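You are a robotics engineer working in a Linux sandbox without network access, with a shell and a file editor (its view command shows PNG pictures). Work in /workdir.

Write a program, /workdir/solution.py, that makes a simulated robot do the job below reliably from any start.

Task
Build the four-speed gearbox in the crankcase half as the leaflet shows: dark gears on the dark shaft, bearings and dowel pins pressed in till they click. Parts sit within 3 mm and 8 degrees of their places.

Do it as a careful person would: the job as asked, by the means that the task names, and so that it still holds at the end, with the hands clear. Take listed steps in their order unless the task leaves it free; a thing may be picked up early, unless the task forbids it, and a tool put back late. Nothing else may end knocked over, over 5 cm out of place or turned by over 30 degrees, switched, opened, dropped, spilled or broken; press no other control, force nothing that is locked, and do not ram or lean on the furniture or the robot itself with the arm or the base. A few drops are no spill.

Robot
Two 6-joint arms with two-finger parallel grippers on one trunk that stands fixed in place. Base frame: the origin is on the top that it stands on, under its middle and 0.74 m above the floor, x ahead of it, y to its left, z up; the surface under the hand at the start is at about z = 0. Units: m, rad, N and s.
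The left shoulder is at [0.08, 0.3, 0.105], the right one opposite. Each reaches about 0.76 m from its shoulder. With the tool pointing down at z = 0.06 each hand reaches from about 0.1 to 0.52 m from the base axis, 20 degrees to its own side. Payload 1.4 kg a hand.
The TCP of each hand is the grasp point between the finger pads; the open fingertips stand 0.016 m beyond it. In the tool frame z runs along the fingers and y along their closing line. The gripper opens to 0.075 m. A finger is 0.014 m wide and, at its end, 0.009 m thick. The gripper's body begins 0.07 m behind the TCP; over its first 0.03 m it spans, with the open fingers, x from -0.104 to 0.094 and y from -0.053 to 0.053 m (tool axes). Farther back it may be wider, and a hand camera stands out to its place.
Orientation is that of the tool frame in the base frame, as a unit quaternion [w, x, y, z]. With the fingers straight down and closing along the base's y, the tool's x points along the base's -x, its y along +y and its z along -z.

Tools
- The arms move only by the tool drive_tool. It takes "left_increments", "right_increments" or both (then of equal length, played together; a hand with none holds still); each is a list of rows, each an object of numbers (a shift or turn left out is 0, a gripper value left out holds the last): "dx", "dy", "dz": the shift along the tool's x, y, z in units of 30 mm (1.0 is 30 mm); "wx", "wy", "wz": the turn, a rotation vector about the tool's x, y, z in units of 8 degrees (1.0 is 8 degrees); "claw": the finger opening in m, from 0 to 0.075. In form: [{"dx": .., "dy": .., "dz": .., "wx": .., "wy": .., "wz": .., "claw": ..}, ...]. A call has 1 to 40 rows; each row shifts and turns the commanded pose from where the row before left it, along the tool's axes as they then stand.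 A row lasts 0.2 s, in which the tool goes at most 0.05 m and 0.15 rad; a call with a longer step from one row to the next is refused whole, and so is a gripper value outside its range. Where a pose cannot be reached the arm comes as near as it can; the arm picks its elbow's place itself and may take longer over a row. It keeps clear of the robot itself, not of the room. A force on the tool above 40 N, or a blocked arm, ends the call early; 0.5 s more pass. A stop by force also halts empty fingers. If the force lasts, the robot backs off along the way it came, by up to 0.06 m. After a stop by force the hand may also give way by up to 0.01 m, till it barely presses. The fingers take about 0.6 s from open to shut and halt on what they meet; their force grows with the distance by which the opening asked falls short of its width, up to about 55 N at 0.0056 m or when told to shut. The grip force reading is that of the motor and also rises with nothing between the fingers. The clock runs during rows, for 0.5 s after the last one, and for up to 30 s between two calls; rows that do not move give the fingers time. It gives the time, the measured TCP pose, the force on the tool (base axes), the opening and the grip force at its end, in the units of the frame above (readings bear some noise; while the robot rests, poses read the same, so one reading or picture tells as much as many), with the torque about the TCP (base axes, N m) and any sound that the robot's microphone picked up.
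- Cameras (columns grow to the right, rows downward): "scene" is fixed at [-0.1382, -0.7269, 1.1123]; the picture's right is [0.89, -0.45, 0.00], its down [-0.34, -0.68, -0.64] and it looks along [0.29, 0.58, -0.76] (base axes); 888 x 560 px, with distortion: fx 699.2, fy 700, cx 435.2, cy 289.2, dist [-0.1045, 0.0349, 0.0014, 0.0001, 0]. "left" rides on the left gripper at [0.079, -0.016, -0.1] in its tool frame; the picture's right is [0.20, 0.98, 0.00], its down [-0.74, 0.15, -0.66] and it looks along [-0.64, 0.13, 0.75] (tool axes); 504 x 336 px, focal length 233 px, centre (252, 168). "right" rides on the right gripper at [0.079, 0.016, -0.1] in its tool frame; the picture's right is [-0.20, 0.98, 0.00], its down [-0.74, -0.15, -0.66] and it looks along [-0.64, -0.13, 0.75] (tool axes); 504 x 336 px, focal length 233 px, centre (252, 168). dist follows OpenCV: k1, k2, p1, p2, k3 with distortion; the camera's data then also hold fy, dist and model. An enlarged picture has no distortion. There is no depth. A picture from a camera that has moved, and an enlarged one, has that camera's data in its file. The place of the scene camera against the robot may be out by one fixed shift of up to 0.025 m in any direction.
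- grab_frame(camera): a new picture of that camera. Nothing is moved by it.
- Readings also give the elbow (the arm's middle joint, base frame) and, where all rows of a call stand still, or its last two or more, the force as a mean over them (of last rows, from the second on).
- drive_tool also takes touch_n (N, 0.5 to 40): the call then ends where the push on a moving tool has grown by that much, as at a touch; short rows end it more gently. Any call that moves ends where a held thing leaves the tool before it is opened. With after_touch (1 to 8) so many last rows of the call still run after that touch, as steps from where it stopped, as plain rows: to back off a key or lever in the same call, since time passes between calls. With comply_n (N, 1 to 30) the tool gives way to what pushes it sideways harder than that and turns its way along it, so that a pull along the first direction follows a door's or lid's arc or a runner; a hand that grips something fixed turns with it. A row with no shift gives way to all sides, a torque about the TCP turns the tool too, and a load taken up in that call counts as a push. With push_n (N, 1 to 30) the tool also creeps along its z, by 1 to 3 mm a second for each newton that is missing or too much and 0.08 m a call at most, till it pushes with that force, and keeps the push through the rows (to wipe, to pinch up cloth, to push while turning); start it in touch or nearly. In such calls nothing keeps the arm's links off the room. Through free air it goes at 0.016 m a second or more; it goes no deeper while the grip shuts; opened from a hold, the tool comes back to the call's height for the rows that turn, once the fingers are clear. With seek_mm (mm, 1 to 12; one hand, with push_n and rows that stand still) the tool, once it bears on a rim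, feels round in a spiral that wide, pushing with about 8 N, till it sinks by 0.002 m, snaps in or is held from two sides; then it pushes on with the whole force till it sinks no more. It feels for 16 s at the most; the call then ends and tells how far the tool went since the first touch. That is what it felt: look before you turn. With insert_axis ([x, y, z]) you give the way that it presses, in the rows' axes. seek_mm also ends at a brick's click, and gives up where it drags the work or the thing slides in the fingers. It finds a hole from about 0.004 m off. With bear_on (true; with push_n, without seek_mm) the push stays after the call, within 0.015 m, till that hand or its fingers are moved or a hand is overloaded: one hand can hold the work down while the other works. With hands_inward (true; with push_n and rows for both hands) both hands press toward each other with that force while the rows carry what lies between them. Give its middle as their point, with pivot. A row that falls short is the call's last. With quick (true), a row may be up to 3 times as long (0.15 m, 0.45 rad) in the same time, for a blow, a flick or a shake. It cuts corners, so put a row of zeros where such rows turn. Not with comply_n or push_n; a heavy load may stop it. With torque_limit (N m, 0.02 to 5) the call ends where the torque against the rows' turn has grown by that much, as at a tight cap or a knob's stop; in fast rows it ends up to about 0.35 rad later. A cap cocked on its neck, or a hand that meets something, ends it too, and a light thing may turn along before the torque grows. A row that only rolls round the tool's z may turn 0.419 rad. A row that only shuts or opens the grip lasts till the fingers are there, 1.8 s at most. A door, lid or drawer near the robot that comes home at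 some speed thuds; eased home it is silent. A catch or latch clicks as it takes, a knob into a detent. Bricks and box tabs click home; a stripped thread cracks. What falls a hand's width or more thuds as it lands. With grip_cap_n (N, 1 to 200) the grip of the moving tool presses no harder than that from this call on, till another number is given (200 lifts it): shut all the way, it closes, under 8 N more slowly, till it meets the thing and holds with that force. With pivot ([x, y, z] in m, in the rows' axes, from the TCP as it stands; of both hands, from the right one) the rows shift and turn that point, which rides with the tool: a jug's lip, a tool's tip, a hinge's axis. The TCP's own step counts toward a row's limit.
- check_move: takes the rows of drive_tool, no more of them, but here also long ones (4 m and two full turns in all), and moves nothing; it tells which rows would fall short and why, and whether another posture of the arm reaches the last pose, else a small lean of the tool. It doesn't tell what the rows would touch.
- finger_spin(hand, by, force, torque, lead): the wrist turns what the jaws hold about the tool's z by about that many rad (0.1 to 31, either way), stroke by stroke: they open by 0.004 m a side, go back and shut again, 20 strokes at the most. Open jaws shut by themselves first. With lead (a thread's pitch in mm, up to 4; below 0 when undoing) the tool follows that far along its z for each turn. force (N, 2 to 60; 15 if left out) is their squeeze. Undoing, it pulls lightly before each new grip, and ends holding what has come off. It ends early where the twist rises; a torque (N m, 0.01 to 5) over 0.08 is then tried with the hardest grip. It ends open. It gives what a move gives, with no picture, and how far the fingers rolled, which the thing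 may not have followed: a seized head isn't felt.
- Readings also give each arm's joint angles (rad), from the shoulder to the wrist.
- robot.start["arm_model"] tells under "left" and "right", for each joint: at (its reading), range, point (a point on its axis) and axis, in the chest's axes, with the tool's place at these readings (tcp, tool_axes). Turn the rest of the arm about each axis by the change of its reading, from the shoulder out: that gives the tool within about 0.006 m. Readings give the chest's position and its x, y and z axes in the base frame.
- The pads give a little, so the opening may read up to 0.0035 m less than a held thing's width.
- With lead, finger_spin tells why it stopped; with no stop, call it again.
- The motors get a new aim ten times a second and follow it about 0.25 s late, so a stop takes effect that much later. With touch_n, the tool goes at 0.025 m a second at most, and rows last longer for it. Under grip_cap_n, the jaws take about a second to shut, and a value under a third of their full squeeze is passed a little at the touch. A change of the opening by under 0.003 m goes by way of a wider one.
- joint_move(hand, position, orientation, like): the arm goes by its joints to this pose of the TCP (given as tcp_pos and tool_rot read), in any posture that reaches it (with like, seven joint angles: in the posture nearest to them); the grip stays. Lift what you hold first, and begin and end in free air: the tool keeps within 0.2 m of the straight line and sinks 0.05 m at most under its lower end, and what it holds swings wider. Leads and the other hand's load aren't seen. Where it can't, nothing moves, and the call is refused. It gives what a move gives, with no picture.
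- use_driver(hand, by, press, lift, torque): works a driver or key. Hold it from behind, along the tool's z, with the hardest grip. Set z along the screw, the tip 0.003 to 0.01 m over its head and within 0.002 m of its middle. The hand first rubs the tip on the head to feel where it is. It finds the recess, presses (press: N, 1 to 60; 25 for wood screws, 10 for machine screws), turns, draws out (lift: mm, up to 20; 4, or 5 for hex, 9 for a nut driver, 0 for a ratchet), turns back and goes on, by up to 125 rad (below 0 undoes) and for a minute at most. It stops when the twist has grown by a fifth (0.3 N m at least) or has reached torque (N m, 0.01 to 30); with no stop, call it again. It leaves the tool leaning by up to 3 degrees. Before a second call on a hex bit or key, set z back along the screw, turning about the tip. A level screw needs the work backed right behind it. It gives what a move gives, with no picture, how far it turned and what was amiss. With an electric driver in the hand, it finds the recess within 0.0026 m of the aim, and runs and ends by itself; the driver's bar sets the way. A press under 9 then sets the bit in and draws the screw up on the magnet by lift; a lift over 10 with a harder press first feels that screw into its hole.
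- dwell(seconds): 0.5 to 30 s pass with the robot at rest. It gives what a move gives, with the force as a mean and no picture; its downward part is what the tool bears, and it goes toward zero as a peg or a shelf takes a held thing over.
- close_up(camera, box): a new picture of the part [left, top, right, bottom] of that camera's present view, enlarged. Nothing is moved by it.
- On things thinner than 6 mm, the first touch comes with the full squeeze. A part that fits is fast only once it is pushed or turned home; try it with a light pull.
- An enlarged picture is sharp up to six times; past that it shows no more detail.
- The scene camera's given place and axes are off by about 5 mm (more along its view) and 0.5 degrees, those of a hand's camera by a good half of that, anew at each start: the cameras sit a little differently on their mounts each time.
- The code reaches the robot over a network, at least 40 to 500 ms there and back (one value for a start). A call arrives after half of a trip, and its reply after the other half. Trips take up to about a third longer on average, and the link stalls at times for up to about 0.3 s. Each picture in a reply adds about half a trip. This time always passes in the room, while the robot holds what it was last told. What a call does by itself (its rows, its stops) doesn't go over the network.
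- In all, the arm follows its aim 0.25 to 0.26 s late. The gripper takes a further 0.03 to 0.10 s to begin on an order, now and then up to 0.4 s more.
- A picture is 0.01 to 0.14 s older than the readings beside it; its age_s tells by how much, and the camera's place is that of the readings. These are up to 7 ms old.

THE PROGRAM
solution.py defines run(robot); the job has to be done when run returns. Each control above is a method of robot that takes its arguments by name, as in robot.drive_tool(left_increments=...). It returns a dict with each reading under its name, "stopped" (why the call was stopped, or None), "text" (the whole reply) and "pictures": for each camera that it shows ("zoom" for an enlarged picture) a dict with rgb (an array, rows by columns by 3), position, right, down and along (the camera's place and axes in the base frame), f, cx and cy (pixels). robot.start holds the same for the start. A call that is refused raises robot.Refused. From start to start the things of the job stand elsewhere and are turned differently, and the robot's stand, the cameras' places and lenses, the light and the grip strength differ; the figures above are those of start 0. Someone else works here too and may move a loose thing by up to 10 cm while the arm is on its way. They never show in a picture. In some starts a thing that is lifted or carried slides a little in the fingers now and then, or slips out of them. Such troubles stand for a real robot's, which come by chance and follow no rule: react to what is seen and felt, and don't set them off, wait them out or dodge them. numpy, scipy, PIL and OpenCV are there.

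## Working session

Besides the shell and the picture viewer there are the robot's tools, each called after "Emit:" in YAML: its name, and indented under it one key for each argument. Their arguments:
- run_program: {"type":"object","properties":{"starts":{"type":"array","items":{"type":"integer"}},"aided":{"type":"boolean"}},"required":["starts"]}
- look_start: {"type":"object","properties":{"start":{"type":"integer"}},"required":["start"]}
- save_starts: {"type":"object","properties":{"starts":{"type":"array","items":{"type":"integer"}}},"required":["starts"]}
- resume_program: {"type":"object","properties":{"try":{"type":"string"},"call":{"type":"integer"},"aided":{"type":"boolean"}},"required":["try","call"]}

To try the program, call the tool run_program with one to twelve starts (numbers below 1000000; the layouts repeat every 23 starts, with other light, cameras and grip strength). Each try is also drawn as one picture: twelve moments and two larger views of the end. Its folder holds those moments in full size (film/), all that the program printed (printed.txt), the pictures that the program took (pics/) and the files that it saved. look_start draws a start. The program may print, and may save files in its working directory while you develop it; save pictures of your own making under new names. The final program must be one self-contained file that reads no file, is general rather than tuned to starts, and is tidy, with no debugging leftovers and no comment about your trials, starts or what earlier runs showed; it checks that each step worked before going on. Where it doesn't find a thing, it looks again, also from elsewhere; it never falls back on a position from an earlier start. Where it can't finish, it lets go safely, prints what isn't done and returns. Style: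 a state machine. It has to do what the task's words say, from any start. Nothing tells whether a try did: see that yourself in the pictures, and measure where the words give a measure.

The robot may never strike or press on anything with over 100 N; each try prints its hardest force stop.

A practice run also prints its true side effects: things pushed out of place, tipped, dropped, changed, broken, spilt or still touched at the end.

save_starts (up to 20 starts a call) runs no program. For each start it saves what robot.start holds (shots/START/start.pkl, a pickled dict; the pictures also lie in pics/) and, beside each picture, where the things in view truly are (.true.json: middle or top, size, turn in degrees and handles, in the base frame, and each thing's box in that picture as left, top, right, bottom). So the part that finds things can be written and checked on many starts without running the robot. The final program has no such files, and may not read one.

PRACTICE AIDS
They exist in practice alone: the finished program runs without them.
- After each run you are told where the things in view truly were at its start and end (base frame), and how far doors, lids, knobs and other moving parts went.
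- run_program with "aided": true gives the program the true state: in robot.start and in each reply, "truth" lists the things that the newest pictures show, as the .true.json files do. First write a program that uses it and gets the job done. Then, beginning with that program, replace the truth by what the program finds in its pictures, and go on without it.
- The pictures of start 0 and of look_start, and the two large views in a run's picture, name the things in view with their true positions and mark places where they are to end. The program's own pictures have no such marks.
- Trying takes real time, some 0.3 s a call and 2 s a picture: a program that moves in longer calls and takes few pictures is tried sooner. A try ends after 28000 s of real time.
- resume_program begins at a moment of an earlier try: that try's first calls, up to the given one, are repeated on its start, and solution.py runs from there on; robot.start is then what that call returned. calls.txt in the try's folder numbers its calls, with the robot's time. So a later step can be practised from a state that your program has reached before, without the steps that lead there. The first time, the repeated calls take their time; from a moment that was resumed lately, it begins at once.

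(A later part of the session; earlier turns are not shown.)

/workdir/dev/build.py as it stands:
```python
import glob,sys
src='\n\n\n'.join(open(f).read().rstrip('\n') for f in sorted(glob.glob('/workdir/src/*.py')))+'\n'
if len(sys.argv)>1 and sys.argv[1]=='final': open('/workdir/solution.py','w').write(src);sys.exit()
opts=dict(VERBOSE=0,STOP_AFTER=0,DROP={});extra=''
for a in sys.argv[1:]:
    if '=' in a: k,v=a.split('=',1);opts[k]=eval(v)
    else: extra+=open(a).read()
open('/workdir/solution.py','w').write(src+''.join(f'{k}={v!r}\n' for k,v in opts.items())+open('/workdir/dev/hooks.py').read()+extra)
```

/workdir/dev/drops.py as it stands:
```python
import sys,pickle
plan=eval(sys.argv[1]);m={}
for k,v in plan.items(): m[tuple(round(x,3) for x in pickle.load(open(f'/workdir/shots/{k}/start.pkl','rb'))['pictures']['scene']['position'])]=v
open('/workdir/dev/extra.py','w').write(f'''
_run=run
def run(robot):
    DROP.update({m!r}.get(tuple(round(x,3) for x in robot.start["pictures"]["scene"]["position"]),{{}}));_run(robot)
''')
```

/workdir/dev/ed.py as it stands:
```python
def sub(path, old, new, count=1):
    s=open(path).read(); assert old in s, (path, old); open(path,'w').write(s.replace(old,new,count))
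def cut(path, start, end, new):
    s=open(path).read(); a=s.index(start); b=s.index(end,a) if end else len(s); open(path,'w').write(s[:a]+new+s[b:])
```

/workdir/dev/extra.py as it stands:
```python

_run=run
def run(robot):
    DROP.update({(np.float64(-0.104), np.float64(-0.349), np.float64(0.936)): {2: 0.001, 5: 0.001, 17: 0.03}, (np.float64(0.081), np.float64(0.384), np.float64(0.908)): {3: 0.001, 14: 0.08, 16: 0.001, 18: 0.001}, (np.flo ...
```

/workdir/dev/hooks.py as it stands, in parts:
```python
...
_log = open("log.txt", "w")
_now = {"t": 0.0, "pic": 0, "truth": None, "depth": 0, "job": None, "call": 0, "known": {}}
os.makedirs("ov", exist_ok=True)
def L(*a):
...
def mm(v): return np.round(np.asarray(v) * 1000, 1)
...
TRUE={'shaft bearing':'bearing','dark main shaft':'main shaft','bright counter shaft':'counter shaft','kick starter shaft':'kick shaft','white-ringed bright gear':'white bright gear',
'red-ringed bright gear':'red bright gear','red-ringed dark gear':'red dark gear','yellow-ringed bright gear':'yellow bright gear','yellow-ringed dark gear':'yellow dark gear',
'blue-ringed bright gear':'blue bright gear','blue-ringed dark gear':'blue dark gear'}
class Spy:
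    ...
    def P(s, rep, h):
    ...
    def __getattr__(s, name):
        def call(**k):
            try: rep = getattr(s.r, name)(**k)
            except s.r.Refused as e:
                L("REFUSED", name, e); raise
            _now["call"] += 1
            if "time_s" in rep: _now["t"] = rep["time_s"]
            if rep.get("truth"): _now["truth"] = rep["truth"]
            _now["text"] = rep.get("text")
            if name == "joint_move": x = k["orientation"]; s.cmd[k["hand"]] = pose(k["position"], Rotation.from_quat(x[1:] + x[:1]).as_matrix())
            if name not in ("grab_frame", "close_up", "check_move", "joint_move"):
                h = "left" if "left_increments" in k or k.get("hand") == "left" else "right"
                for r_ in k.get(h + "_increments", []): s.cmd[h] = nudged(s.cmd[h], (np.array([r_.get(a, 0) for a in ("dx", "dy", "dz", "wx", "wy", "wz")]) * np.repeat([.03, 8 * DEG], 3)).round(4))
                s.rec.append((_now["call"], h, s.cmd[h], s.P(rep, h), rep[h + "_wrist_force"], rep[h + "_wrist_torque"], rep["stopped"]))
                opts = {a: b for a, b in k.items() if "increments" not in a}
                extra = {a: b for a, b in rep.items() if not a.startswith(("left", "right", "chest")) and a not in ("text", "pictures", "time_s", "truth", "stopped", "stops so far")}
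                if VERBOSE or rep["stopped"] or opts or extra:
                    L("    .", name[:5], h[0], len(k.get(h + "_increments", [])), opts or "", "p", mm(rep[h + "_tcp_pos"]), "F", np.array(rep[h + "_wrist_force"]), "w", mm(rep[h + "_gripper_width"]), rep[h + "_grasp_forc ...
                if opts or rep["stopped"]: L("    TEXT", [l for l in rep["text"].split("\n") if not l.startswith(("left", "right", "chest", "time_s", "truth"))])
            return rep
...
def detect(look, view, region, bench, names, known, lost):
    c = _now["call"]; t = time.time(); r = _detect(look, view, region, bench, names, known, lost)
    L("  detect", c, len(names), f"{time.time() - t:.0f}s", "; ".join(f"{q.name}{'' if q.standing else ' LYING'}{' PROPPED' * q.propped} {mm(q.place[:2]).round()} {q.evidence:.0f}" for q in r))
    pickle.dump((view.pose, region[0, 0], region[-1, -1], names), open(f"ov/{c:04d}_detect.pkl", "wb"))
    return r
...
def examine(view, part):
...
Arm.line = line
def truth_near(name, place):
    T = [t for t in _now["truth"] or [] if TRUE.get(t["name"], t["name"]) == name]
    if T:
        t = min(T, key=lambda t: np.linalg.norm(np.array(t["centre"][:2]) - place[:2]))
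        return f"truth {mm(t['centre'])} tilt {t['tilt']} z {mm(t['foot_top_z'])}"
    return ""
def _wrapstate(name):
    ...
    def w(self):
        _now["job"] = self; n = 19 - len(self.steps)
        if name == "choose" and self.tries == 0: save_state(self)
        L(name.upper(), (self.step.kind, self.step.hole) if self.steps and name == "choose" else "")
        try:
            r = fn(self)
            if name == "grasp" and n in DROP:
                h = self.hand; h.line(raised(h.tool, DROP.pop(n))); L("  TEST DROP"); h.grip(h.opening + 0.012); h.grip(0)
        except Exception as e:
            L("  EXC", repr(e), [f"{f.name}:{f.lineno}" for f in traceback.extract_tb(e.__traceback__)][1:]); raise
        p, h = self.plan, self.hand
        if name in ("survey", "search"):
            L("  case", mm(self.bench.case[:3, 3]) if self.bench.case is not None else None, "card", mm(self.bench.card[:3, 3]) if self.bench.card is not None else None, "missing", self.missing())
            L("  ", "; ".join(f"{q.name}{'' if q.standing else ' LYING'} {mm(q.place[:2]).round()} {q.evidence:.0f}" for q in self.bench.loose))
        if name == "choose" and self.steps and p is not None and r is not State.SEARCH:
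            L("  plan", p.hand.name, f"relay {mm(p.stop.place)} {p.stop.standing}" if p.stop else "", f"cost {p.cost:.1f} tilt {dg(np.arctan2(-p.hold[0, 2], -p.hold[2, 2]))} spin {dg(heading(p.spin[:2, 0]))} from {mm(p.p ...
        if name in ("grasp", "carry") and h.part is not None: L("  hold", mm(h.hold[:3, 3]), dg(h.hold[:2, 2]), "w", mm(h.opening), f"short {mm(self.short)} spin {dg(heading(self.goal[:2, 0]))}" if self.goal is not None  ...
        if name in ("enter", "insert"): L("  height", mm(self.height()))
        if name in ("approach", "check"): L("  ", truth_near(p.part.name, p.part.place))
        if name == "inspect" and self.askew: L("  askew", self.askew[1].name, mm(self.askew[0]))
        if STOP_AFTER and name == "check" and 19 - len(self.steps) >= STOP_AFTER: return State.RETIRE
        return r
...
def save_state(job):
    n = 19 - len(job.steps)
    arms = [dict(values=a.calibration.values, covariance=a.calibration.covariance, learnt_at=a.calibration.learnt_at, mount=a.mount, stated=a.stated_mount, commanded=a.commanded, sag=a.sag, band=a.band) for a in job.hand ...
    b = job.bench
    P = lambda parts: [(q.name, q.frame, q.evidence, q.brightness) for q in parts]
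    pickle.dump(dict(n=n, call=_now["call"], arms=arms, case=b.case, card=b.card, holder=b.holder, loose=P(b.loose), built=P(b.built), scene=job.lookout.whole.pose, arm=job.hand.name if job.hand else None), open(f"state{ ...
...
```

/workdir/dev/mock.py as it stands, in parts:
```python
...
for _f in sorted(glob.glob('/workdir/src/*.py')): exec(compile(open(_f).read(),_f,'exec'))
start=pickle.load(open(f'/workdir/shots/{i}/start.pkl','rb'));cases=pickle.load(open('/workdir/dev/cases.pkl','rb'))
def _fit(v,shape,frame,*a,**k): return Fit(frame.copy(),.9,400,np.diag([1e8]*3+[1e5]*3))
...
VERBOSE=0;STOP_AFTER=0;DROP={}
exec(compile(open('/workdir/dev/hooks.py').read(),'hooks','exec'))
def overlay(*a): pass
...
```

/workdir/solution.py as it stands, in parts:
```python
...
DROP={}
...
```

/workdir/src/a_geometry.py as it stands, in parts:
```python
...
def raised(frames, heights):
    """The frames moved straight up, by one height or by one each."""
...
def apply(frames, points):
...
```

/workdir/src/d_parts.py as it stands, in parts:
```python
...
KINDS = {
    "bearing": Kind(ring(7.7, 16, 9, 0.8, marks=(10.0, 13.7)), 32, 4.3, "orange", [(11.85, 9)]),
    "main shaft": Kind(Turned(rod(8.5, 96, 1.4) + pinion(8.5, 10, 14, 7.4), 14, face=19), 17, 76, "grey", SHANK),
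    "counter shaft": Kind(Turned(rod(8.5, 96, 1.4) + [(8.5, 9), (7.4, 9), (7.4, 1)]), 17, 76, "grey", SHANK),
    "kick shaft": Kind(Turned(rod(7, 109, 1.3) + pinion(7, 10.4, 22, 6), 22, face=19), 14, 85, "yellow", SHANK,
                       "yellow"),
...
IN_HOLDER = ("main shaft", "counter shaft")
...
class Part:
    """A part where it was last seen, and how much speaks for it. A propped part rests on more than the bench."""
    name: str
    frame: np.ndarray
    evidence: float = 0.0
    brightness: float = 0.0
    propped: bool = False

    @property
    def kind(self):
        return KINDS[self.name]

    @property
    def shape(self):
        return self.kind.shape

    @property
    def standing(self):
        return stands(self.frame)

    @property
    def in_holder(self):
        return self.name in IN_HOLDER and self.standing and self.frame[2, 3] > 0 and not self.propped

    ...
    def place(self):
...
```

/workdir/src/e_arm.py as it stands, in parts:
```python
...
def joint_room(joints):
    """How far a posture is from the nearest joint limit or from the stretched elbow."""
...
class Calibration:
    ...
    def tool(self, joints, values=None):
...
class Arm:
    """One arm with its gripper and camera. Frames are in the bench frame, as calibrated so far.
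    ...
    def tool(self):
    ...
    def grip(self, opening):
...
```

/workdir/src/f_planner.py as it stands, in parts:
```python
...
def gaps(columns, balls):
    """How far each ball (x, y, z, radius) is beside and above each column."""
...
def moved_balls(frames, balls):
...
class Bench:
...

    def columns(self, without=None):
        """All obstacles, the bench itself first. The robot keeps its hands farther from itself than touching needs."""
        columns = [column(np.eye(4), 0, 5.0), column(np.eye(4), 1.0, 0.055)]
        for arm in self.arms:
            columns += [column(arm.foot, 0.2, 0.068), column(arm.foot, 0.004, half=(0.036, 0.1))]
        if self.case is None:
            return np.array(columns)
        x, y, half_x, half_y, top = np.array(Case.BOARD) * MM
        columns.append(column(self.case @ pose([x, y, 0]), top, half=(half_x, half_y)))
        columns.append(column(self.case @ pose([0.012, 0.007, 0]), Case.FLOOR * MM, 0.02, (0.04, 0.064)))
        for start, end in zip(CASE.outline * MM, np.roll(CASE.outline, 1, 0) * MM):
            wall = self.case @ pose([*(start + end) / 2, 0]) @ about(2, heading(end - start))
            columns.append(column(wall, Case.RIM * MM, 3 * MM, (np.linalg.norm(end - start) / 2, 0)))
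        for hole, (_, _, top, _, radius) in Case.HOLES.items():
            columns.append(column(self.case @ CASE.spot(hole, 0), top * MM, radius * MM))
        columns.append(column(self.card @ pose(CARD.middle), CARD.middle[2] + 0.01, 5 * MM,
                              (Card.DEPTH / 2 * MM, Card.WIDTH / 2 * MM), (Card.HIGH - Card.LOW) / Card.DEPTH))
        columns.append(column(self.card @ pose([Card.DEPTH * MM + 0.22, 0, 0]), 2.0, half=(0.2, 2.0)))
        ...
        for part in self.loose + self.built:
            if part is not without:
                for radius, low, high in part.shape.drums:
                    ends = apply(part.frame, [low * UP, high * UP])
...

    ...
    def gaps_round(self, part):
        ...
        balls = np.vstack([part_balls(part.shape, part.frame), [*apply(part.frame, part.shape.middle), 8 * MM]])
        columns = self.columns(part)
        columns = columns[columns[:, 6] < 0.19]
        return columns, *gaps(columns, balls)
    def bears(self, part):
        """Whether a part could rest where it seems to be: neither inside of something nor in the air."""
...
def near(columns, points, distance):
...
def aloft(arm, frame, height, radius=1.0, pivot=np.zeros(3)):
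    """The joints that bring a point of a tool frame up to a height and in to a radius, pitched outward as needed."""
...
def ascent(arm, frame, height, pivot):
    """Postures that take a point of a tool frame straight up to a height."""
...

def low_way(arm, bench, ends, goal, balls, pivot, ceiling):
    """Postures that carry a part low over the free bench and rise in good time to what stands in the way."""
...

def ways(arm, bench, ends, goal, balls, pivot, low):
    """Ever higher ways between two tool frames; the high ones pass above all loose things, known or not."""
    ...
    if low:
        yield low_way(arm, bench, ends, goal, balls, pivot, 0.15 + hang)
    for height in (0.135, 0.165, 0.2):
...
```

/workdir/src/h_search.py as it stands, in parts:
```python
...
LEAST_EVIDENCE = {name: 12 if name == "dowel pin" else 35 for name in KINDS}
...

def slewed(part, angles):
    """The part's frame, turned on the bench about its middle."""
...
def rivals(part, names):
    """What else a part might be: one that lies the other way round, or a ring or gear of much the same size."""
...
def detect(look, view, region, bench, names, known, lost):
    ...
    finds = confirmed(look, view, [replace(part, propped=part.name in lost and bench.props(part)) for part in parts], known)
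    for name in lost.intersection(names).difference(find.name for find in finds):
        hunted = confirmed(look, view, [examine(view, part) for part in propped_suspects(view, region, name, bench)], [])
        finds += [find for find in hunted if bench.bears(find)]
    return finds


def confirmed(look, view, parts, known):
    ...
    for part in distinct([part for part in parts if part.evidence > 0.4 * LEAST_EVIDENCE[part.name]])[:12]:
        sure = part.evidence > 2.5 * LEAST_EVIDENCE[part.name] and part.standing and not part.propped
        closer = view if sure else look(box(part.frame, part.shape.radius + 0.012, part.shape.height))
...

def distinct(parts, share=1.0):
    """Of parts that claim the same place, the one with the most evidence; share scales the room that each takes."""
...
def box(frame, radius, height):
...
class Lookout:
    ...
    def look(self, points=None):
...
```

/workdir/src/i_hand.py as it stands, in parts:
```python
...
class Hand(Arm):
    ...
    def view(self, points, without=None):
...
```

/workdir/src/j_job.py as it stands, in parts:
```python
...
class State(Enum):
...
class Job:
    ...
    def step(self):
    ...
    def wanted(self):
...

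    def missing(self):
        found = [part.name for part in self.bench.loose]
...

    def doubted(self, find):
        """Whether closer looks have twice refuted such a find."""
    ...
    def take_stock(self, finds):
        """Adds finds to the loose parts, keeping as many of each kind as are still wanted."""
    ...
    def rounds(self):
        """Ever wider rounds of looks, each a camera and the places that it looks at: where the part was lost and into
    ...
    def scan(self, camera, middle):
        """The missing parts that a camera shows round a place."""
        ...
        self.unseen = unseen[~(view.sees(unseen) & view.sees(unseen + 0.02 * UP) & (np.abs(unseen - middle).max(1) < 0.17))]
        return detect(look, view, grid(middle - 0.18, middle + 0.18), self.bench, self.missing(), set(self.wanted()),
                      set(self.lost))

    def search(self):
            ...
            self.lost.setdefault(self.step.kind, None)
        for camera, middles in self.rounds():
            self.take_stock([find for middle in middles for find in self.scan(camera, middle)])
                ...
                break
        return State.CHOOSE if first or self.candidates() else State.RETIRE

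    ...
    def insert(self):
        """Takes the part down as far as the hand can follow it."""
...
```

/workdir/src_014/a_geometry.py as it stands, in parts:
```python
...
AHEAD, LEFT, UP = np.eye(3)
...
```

```bash
cd /workdir && cat > /tmp/e6.py <<'EOF'
import sys; sys.path.insert(0,'/workdir/dev')
from ed import *
f='/workdir/src/f_planner.py'
sub(f,'''    def columns(self, without=None):
        """All obstacles, the bench itself first. The robot keeps its hands farther from itself than touching needs."""''',
'''    def columns(self, *without):
        """All obstacles, the bench itself first. The robot keeps its hands farther from itself than touching needs."""''')
sub(f,'''            if part is not without:
                for radius''','''            if part not in without:
                for radius''')
sub(f,'''        columns = self.columns(part)
''','''        columns = self.columns(*(other for other in self.loose if other.name == part.name))
''')
f='/workdir/src/h_search.py'
sub(f,'def slewed(','''def convincing(part):
    return part.evidence > 2.5 * LEAST_EVIDENCE[part.name]


def slewed(''')
sub(f,'.difference(find.name for find in finds):','.difference(find.name for find in finds if convincing(find)):')
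sub(f,'''        finds += [find for find in hunted if bench.bears(find)]
    return finds
''','''        finds += [find for find in hunted if bench.bears(find)]
    return distinct(finds)
''')
cut(f,'        sure = part.evidence > 2.5','def distinct','''        sure = convincing(part) and part.at_ease
        closer = view if sure else look(box(part.frame, part.shape.radius + 0.012, part.shape.height))
        finds += [examine(closer, other) for other in (part, *rivals(part, known))]
    return distinct([find for find in finds if find.evidence > LEAST_EVIDENCE[find.name] * (1 if find.at_ease else 1.6)])


''')
sub(f,'part.at_ease','part.tidy');sub(f,'find.at_ease','find.tidy')
f='/workdir/src/d_parts.py'
sub(f,'''    @property
    def in_holder(self):''','''    @property
    def tidy(self):
        return self.standing and not self.propped

    @property
    def in_holder(self):''')
sub(f,'self.name in IN_HOLDER and self.standing and self.frame[2, 3] > 0 and not self.propped','self.name in IN_HOLDER and self.tidy and self.frame[2, 3] > 0')
f='/workdir/src/j_job.py'
cut(f,'    def missing(self):','    def doubted','''    def missing(self, strict=False):
        """The kinds of which too few are known; strictly, a lost part counts only where it is seen convincingly."""
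        found = [part.name for part in self.bench.loose if convincing(part) or not (strict and part.name in self.lost)]
        return [name for name in KINDS if found.count(name) < self.wanted().count(name)]

''')
sub(f,'self.bench, self.missing(), set(self.wanted()),\n                      set(self.lost))','self.bench, self.missing(strict=True),\n                      set(self.wanted()), set(self.lost))')
cut(f,'        for camera, middles in self.rounds():','        return State.CHOOSE if first','''        for number, (camera, middles) in enumerate(self.rounds()):
            self.take_stock([find for middle in middles for find in self.scan(camera, middle)])
            missing = self.missing(strict=number < 5)
            if not missing or not (first or self.step.kind in missing):
                break
''')
f='/workdir/dev/hooks.py'
sub(f,'''            if name == "grasp" and n in DROP:''','''            if name == "grasp" and DROP.get(n, 1) < 0.3:''')
sub(f,'def truth_near','''_follow = Arm.follow
def follow(self, path, opening=None, rest=1, **k):
    n = 19 - len(_now["job"].steps)
    if rest == 2 and self.part is not None:
        if len(path) > 12: L("  route", len(path), np.round(apply(self.calibration.tool(path), self.carried[:3, 3])[::max(1, len(path) // 12), 2] * 1000).astype(int))
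        if DROP.get(n, 0) >= 0.3:
            _follow(self, path[:int(DROP.pop(n) * len(path))]); L("  TEST DROP", mm(apply(self.tool, self.carried[:3, 3]))); self.grip(self.opening + 0.012); self.grip(0)
    _follow(self, path, opening, rest, **k)
Arm.follow = follow
def truth_near''')
sub(f,'''        if name in ("survey", "search"):''','''        if name == "search" and self.lost and self.steps: L("  lost", self.step.kind, [f"{mm(t['centre'])} tilt {t['tilt']}" for t in _now["seen"].get(self.step.kind, [])])
        if name in ("survey", "search"):''')
sub(f,'''            if rep.get("truth"): _now["truth"] = rep["truth"]
''','''            if rep.get("truth"):
                _now["truth"] = rep["truth"]
                for n_ in {TRUE.get(t["name"], t["name"]) for t in rep["truth"]}: _now["seen"][n_] = [t for t in rep["truth"] if TRUE.get(t["name"], t["name"]) == n_]
''')
sub(f,'"known": {}}','"seen": {}}')
sub(f,'''    pickle.dump((view.pose, region[0, 0], region[-1, -1], names), open(''','''    P = lambda parts: [(q.name, q.frame, q.evidence, q.brightness, q.propped) for q in parts]
    pickle.dump((view.pose, region[0, 0], region[-1, -1], names, lost, P(bench.loose), P(bench.built), _now["truth"], _now["job"].hand and _now["job"].hand.tool), open(''')
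sub(f,'''{self.short)} spin''' if False else '''    P = lambda parts: [(q.name, q.frame, q.evidence, q.brightness) for q in parts]''','''    P = lambda parts: [(q.name, q.frame, q.evidence, q.brightness, q.propped) for q in parts]''')
sub(f,'''{q.name}{'' if q.standing else ' LYING'} {mm(q.place[:2]).round()} {q.evidence:.0f}" for q in self.bench.loose''','''{q.name}{'' if q.standing else ' LYING'}{' PROPPED' * q.propped} {mm(q.place[:2]).round()} {q.evidence:.0f}" for q in self.bench.loose''')
EOF
python3 /tmp/e6.py; grep -n "stops so far\|extra" dev/hooks.py | cut -c1-220; python3 dev/mock.py 4 2>&1 | tail -n3; grep "route" /tmp/mock4/log.txt | cut -c1-150; grep -h "EXC\|MOCK" /tmp/mock4/log.txt | head
```

```text
38:                extra = {a: b for a, b in rep.items() if not a.startswith(("left", "right", "chest")) and a not in ("text", "pictures", "time_s", "truth", "stopped", "stops so far")}
39:                if VERBOSE or rep["stopped"] or opts or extra:
40:                    L("    .", name[:5], h[0], len(k.get(h + "_increments", [])), opts or "", "p", mm(rep[h + "_tcp_pos"]), "F", np.array(rep[h + "_wrist_force"]), "w", mm(rep[h + "_gripper_width"]), rep[h + "_grasp_f
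137:            L("  EXC", repr(e), [f"{f.name}:{f.lineno}" for f in traceback.extract_tb(e.__traceback__)][1:]); raise
left 0 t 692.2000000000104 real 80
  32   38.3   route 15 [32 45 45 49 66 82 82 82 82 82 82 82 82 68 57]
 110  130.4   route 17 [ 41  62  86 111 126  95  82  82  82  82  82  82  82  82  82  67  57]
 135  158.6   route 20 [ 38  58  92 128 164 199 199 199 198 198 198 199 199 175 145 122 104  85  67  57]
 160  192.2   route 15 [ 35  52  53  79  83  93 121 150 150 150 150 150 150 150 144]
 188  229.9   route 24 [ 35  87 133 132 131 130 130 131 133 125  95  67]
 214  264.2   route 24 [ 27  47  53  53  53  78 107 150 150 150 150 150]
 239  297.6   route 30 [ 28  66 108 132 132 132 144 150 150 150 150 150 150 150 150]
 265  331.7   route 14 [ 33  53  86 122 157 166 167 167 167 167 166 166 155 144]
 291  364.2   route 32 [ 26  72 128 132 132 132 132 132 132 150 150 150 150 150 150 150]
 318  402.0   route 32 [ 30  46  46  46  46  52  56  83  84 133 150 150 150 150 150 150]
 344  436.3   route 24 [ 31  53  53  53  53  60  83 131 150 150 150 150]
 370  466.8   route 13 [ 29  36  56  82  96 127 149 149 149 149 149 149 144]
 395  494.4   route 19 [ 28  46  69  91 118 152 165 166 167 168 169 169 168 168 167 166 165 154 144]
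 426  529.2   route 16 [ 31  51  83 118 153 167 170 172 173 174 173 172 169 166 154 144]
 453  563.6   route 38 [ 26  64 108 167 196 187 163 162 161 162 165 179 153]
 479  603.3   route 34 [ 38  74 103 126 134 134 134 134 134 134 134 134 134 134 129  93  67]
 510  639.5   route 20 [ 29  31  31  31  31  31  31  31  31  32  47  63  83 107 135 144 122 100  83  73]
 535  666.3   route 16 [ 29  50  73  89 117 141 144 144 144 144 144 144 130 103  83  73]
```

```bash
cd /workdir && cat > /tmp/e7.py <<'EOF'
import sys; sys.path.insert(0,'/workdir/dev')
from ed import *
f='/workdir/src/f_planner.py'
cut(f,'def low_way','def ways','''def skimming(bench, frames, balls, pivot):
    """How high a point of the tool must be along these frames: rising in good time, and only once."""
    levels = apply(frames, pivot)[:, 2]
    beside, above = gaps(near(bench.columns(), frames[:, :3, 3], 0.17), moved_balls(frames, balls))
    heights = levels + np.where(beside < 0.035, 0.03 - above, -1).max((1, 2))
    heights[[0, -1]] = np.maximum(heights, levels)[[0, -1]]
    return np.minimum(np.maximum.accumulate(heights), np.maximum.accumulate(heights[::-1])[::-1])


def low_ways(arm, bench, ends, goal, balls, pivot, ceiling):
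    """Chains of postures that carry a part low over the bench, straight or in a bow, the lowest first."""
    straight = arm.calibration.tool(np.linspace(arm.joints, goal, 28))
    aside = np.cross(UP, ends[1, :3, 3] - ends[0, :3, 3])
    options = []
    for bow in (0, 0.15, -0.15, 0.3, -0.3):
        frames = straight.copy()
        frames[:, :3, 3] += np.outer(np.sin(np.linspace(0, np.pi, len(frames))), bow * aside)
        heights = skimming(bench, frames, balls, pivot)
        options.append((heights.mean() + 0.05 * abs(bow), frames, np.minimum(heights, ceiling)))
    for _, frames, heights in sorted(options, key=lambda option: option[0])[:3]:
        frames = raised(frames, heights - apply(frames, pivot)[:, 2])
        across = np.array([aloft(arm, frame, 0, pivot=pivot) for frame in frames])
        if joint_room(across).min() > 0.02:
            up, down = (ascent(arm, frame, height, pivot) for frame, height in zip(ends, heights[[0, -1]]))
            steps = [np.linspace(start, end, 3)[1:] for start, end in zip(across, across[1:])]
            yield np.vstack([arm.joints, *up, *steps, *down[::-1], goal])


''')
sub(f,'yield low_way(arm, bench, ends, goal, balls, pivot, 0.15 + hang)','yield from low_ways(arm, bench, ends, goal, balls, pivot, 0.16 + hang)')
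EOF
python3 /tmp/e7.py; (python3 dev/mock.py 4 > /tmp/m4.txt 2>&1 & python3 dev/mock.py 7 > /tmp/m7.txt 2>&1; wait); for i in 4 7; do tail -n3 /tmp/m$i.txt; grep "route" /tmp/mock$i/log.txt | cut -c1-150; grep -h "EXC\|MOCK" /tmp/mock$i/log.txt | head; done
```

```text
left 0 t 694.7000000000105 real 73
  32   38.3   route 16 [31 42 43 43 49 71 80 80 80 80 80 80 80 80 67 57]
 110  130.6   route 15 [42 48 48 48 68 80 80 80 80 80 80 72 72 68 57]
 135  158.4   route 20 [ 38  58  92 128 164 199 199 199 198 198 198 199 199 175 145 122 104  85  67  57]
 160  192.0   route 19 [ 35  44  48  49  50  55  68  79  81  81  81  81  98 122 144 151 151 151 144]
 188  230.5   route 24 [ 35  87 133 132 131 130 130 131 133 125  95  67]
 214  264.8   route 26 [ 27  30  34  41  41  47  53  81  82 112 151 151 151]
 239  298.6   route 30 [ 28  66 107 130 130 130 130 150 152 152 152 155 160 160 149]
 265  332.5   route 16 [ 33  49  56  81 102 126 148 160 160 160 160 160 160 158 151 144]
 290  364.7   route 36 [ 27  30  31  31  31  51  51  82 132 151 151 158]
 317  404.1   route 35 [ 30  40  40  40  40  40  40  50  71  82  85 135 151 151 151 151 151 144]
 343  439.0   route 25 [ 30  51  51  51  51  53  81  94 144 151 154 160 144]
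 369  469.7   route 14 [ 29  29  29  30  43  65  79  96 121 144 150 150 150 144]
 394  497.5   route 20 [ 28  47  69  91 117 119 119 119 119 119 119 124 148 159 159 159 159 159 154 144]
 425  532.5   route 22 [ 32  44  44  44  44  47  70  90  90  90  90  90  90  90  90  98 122 145 150 150 150 144]
 452  567.9   route 28 [ 29  52  80 112 153 159 159 159 159 159 159 159 159 154]
 478  605.4   route 34 [ 38  74 103 126 134 134 134 134 134 134 134 134 134 134 129  93  67]
 509  641.6   route 21 [ 29  29  29  29  29  29  29  29  29  29  29  46  54  75  88 111 129 124 101  83  73]
 534  668.6   route 17 [ 29  48  48  53  68  69  80  80  80  80  84 101 103 103 102  83  73]
left 0 t 648.3000000000038 real 60
  23   28.2   route 30 [29 29 29 35 48 60 73 80 80 80 80 80 80 80 67]
  56   70.7   route 26 [ 29  67 105 146 129  81  81  81  81  81  81  80  67]
  96  117.1   route 16 [ 41  62  84 108 108  97  97  97  81  80  80  72  72  72  67  57]
 120  142.8   route 19 [ 38  59  93 129 166 199 203 205 206 206 203 198 166 140 120 103  85  67  57]
 143  170.4   route 23 [ 33  41  44  44  44  45  45  45  45  45  46  55  78  81  82 107 130 150 150 151 151 151 144]
 169  206.7   route 27 [ 30  82 150 164 164 164 164 164 164 164 141 112  81  57]
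 193  235.8   route 18 [ 30  36  44  44  44  44  44  44  50  73  81  81 101 126 151 151 151 144]
 218  266.2   route 24 [ 30  30  40  45  45  46  75  91 137 151 151 149]
 250  307.3   route 29 [ 32  69  81  81  82  82  86 107 150 151 151 151 151 151 144]
 277  341.7   route 27 [ 33  54  62  81  81  81  81  98 146 160 160 160 158 144]
 303  377.4   route 14 [ 30  30  30  38  49  66  81  87 108 133 151 151 151 144]
 335  412.1   route 27 [ 30  31  52  52  53  53  53  62 100 149 152 152 160 144]
 361  445.4   route 18 [ 29  44  44  44  46  59  84  95 109 123 139 139 150 150 150 150 150 144]
 386  474.6   route 22 [ 29  42  45  46  50  50  50  62  87  96  96  96 101 107 131 157 159 159 159 159 154 144]
 410  502.9   route 33 [ 28  29  29  29  36  44  44  44  44  45  85 109 123 159 155 150 144]
 434  534.4   route 15 [ 29  30  36  50  61  78  89 113 135 150 159 159 159 149 144]
 457  559.6   route 21 [ 32  46  66  79  80  80  80  80  80  80  92 111 112 135 142 134 114  96  81  67  57]
 483  588.3   route 17 [ 26  29  29  29  29  29  29  32  48  65  80  97 118 125 102  84  73]
 508  616.5   route 27 [ 27  29  29  34  48  57  78  79  94 129 150 137 101  73]
```

```bash
cd /workdir && python3 dev/drops.py "{0:{0:0.5, 1:0.85, 3:0.5, 4:0.5, 7:0.6, 12:0.6, 14:0.5, 16:0.5, 17:0.4, 18:0.8},2:{1:0.7, 2:0.6, 5:0.5, 6:0.7, 9:0.8, 13:0.8, 15:0.7, 17:0.7},6:{0:0.8, 4:0.8, 8:0.5, 10:0.7, 12:0.9, 16:0.7, 18:0.5}}" && python3 dev/build.py dev/extra.py && python3 -c "import solution" 2>&1 | tail -n3; rm -rf ov log.txt
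```

```text
(no output)
```

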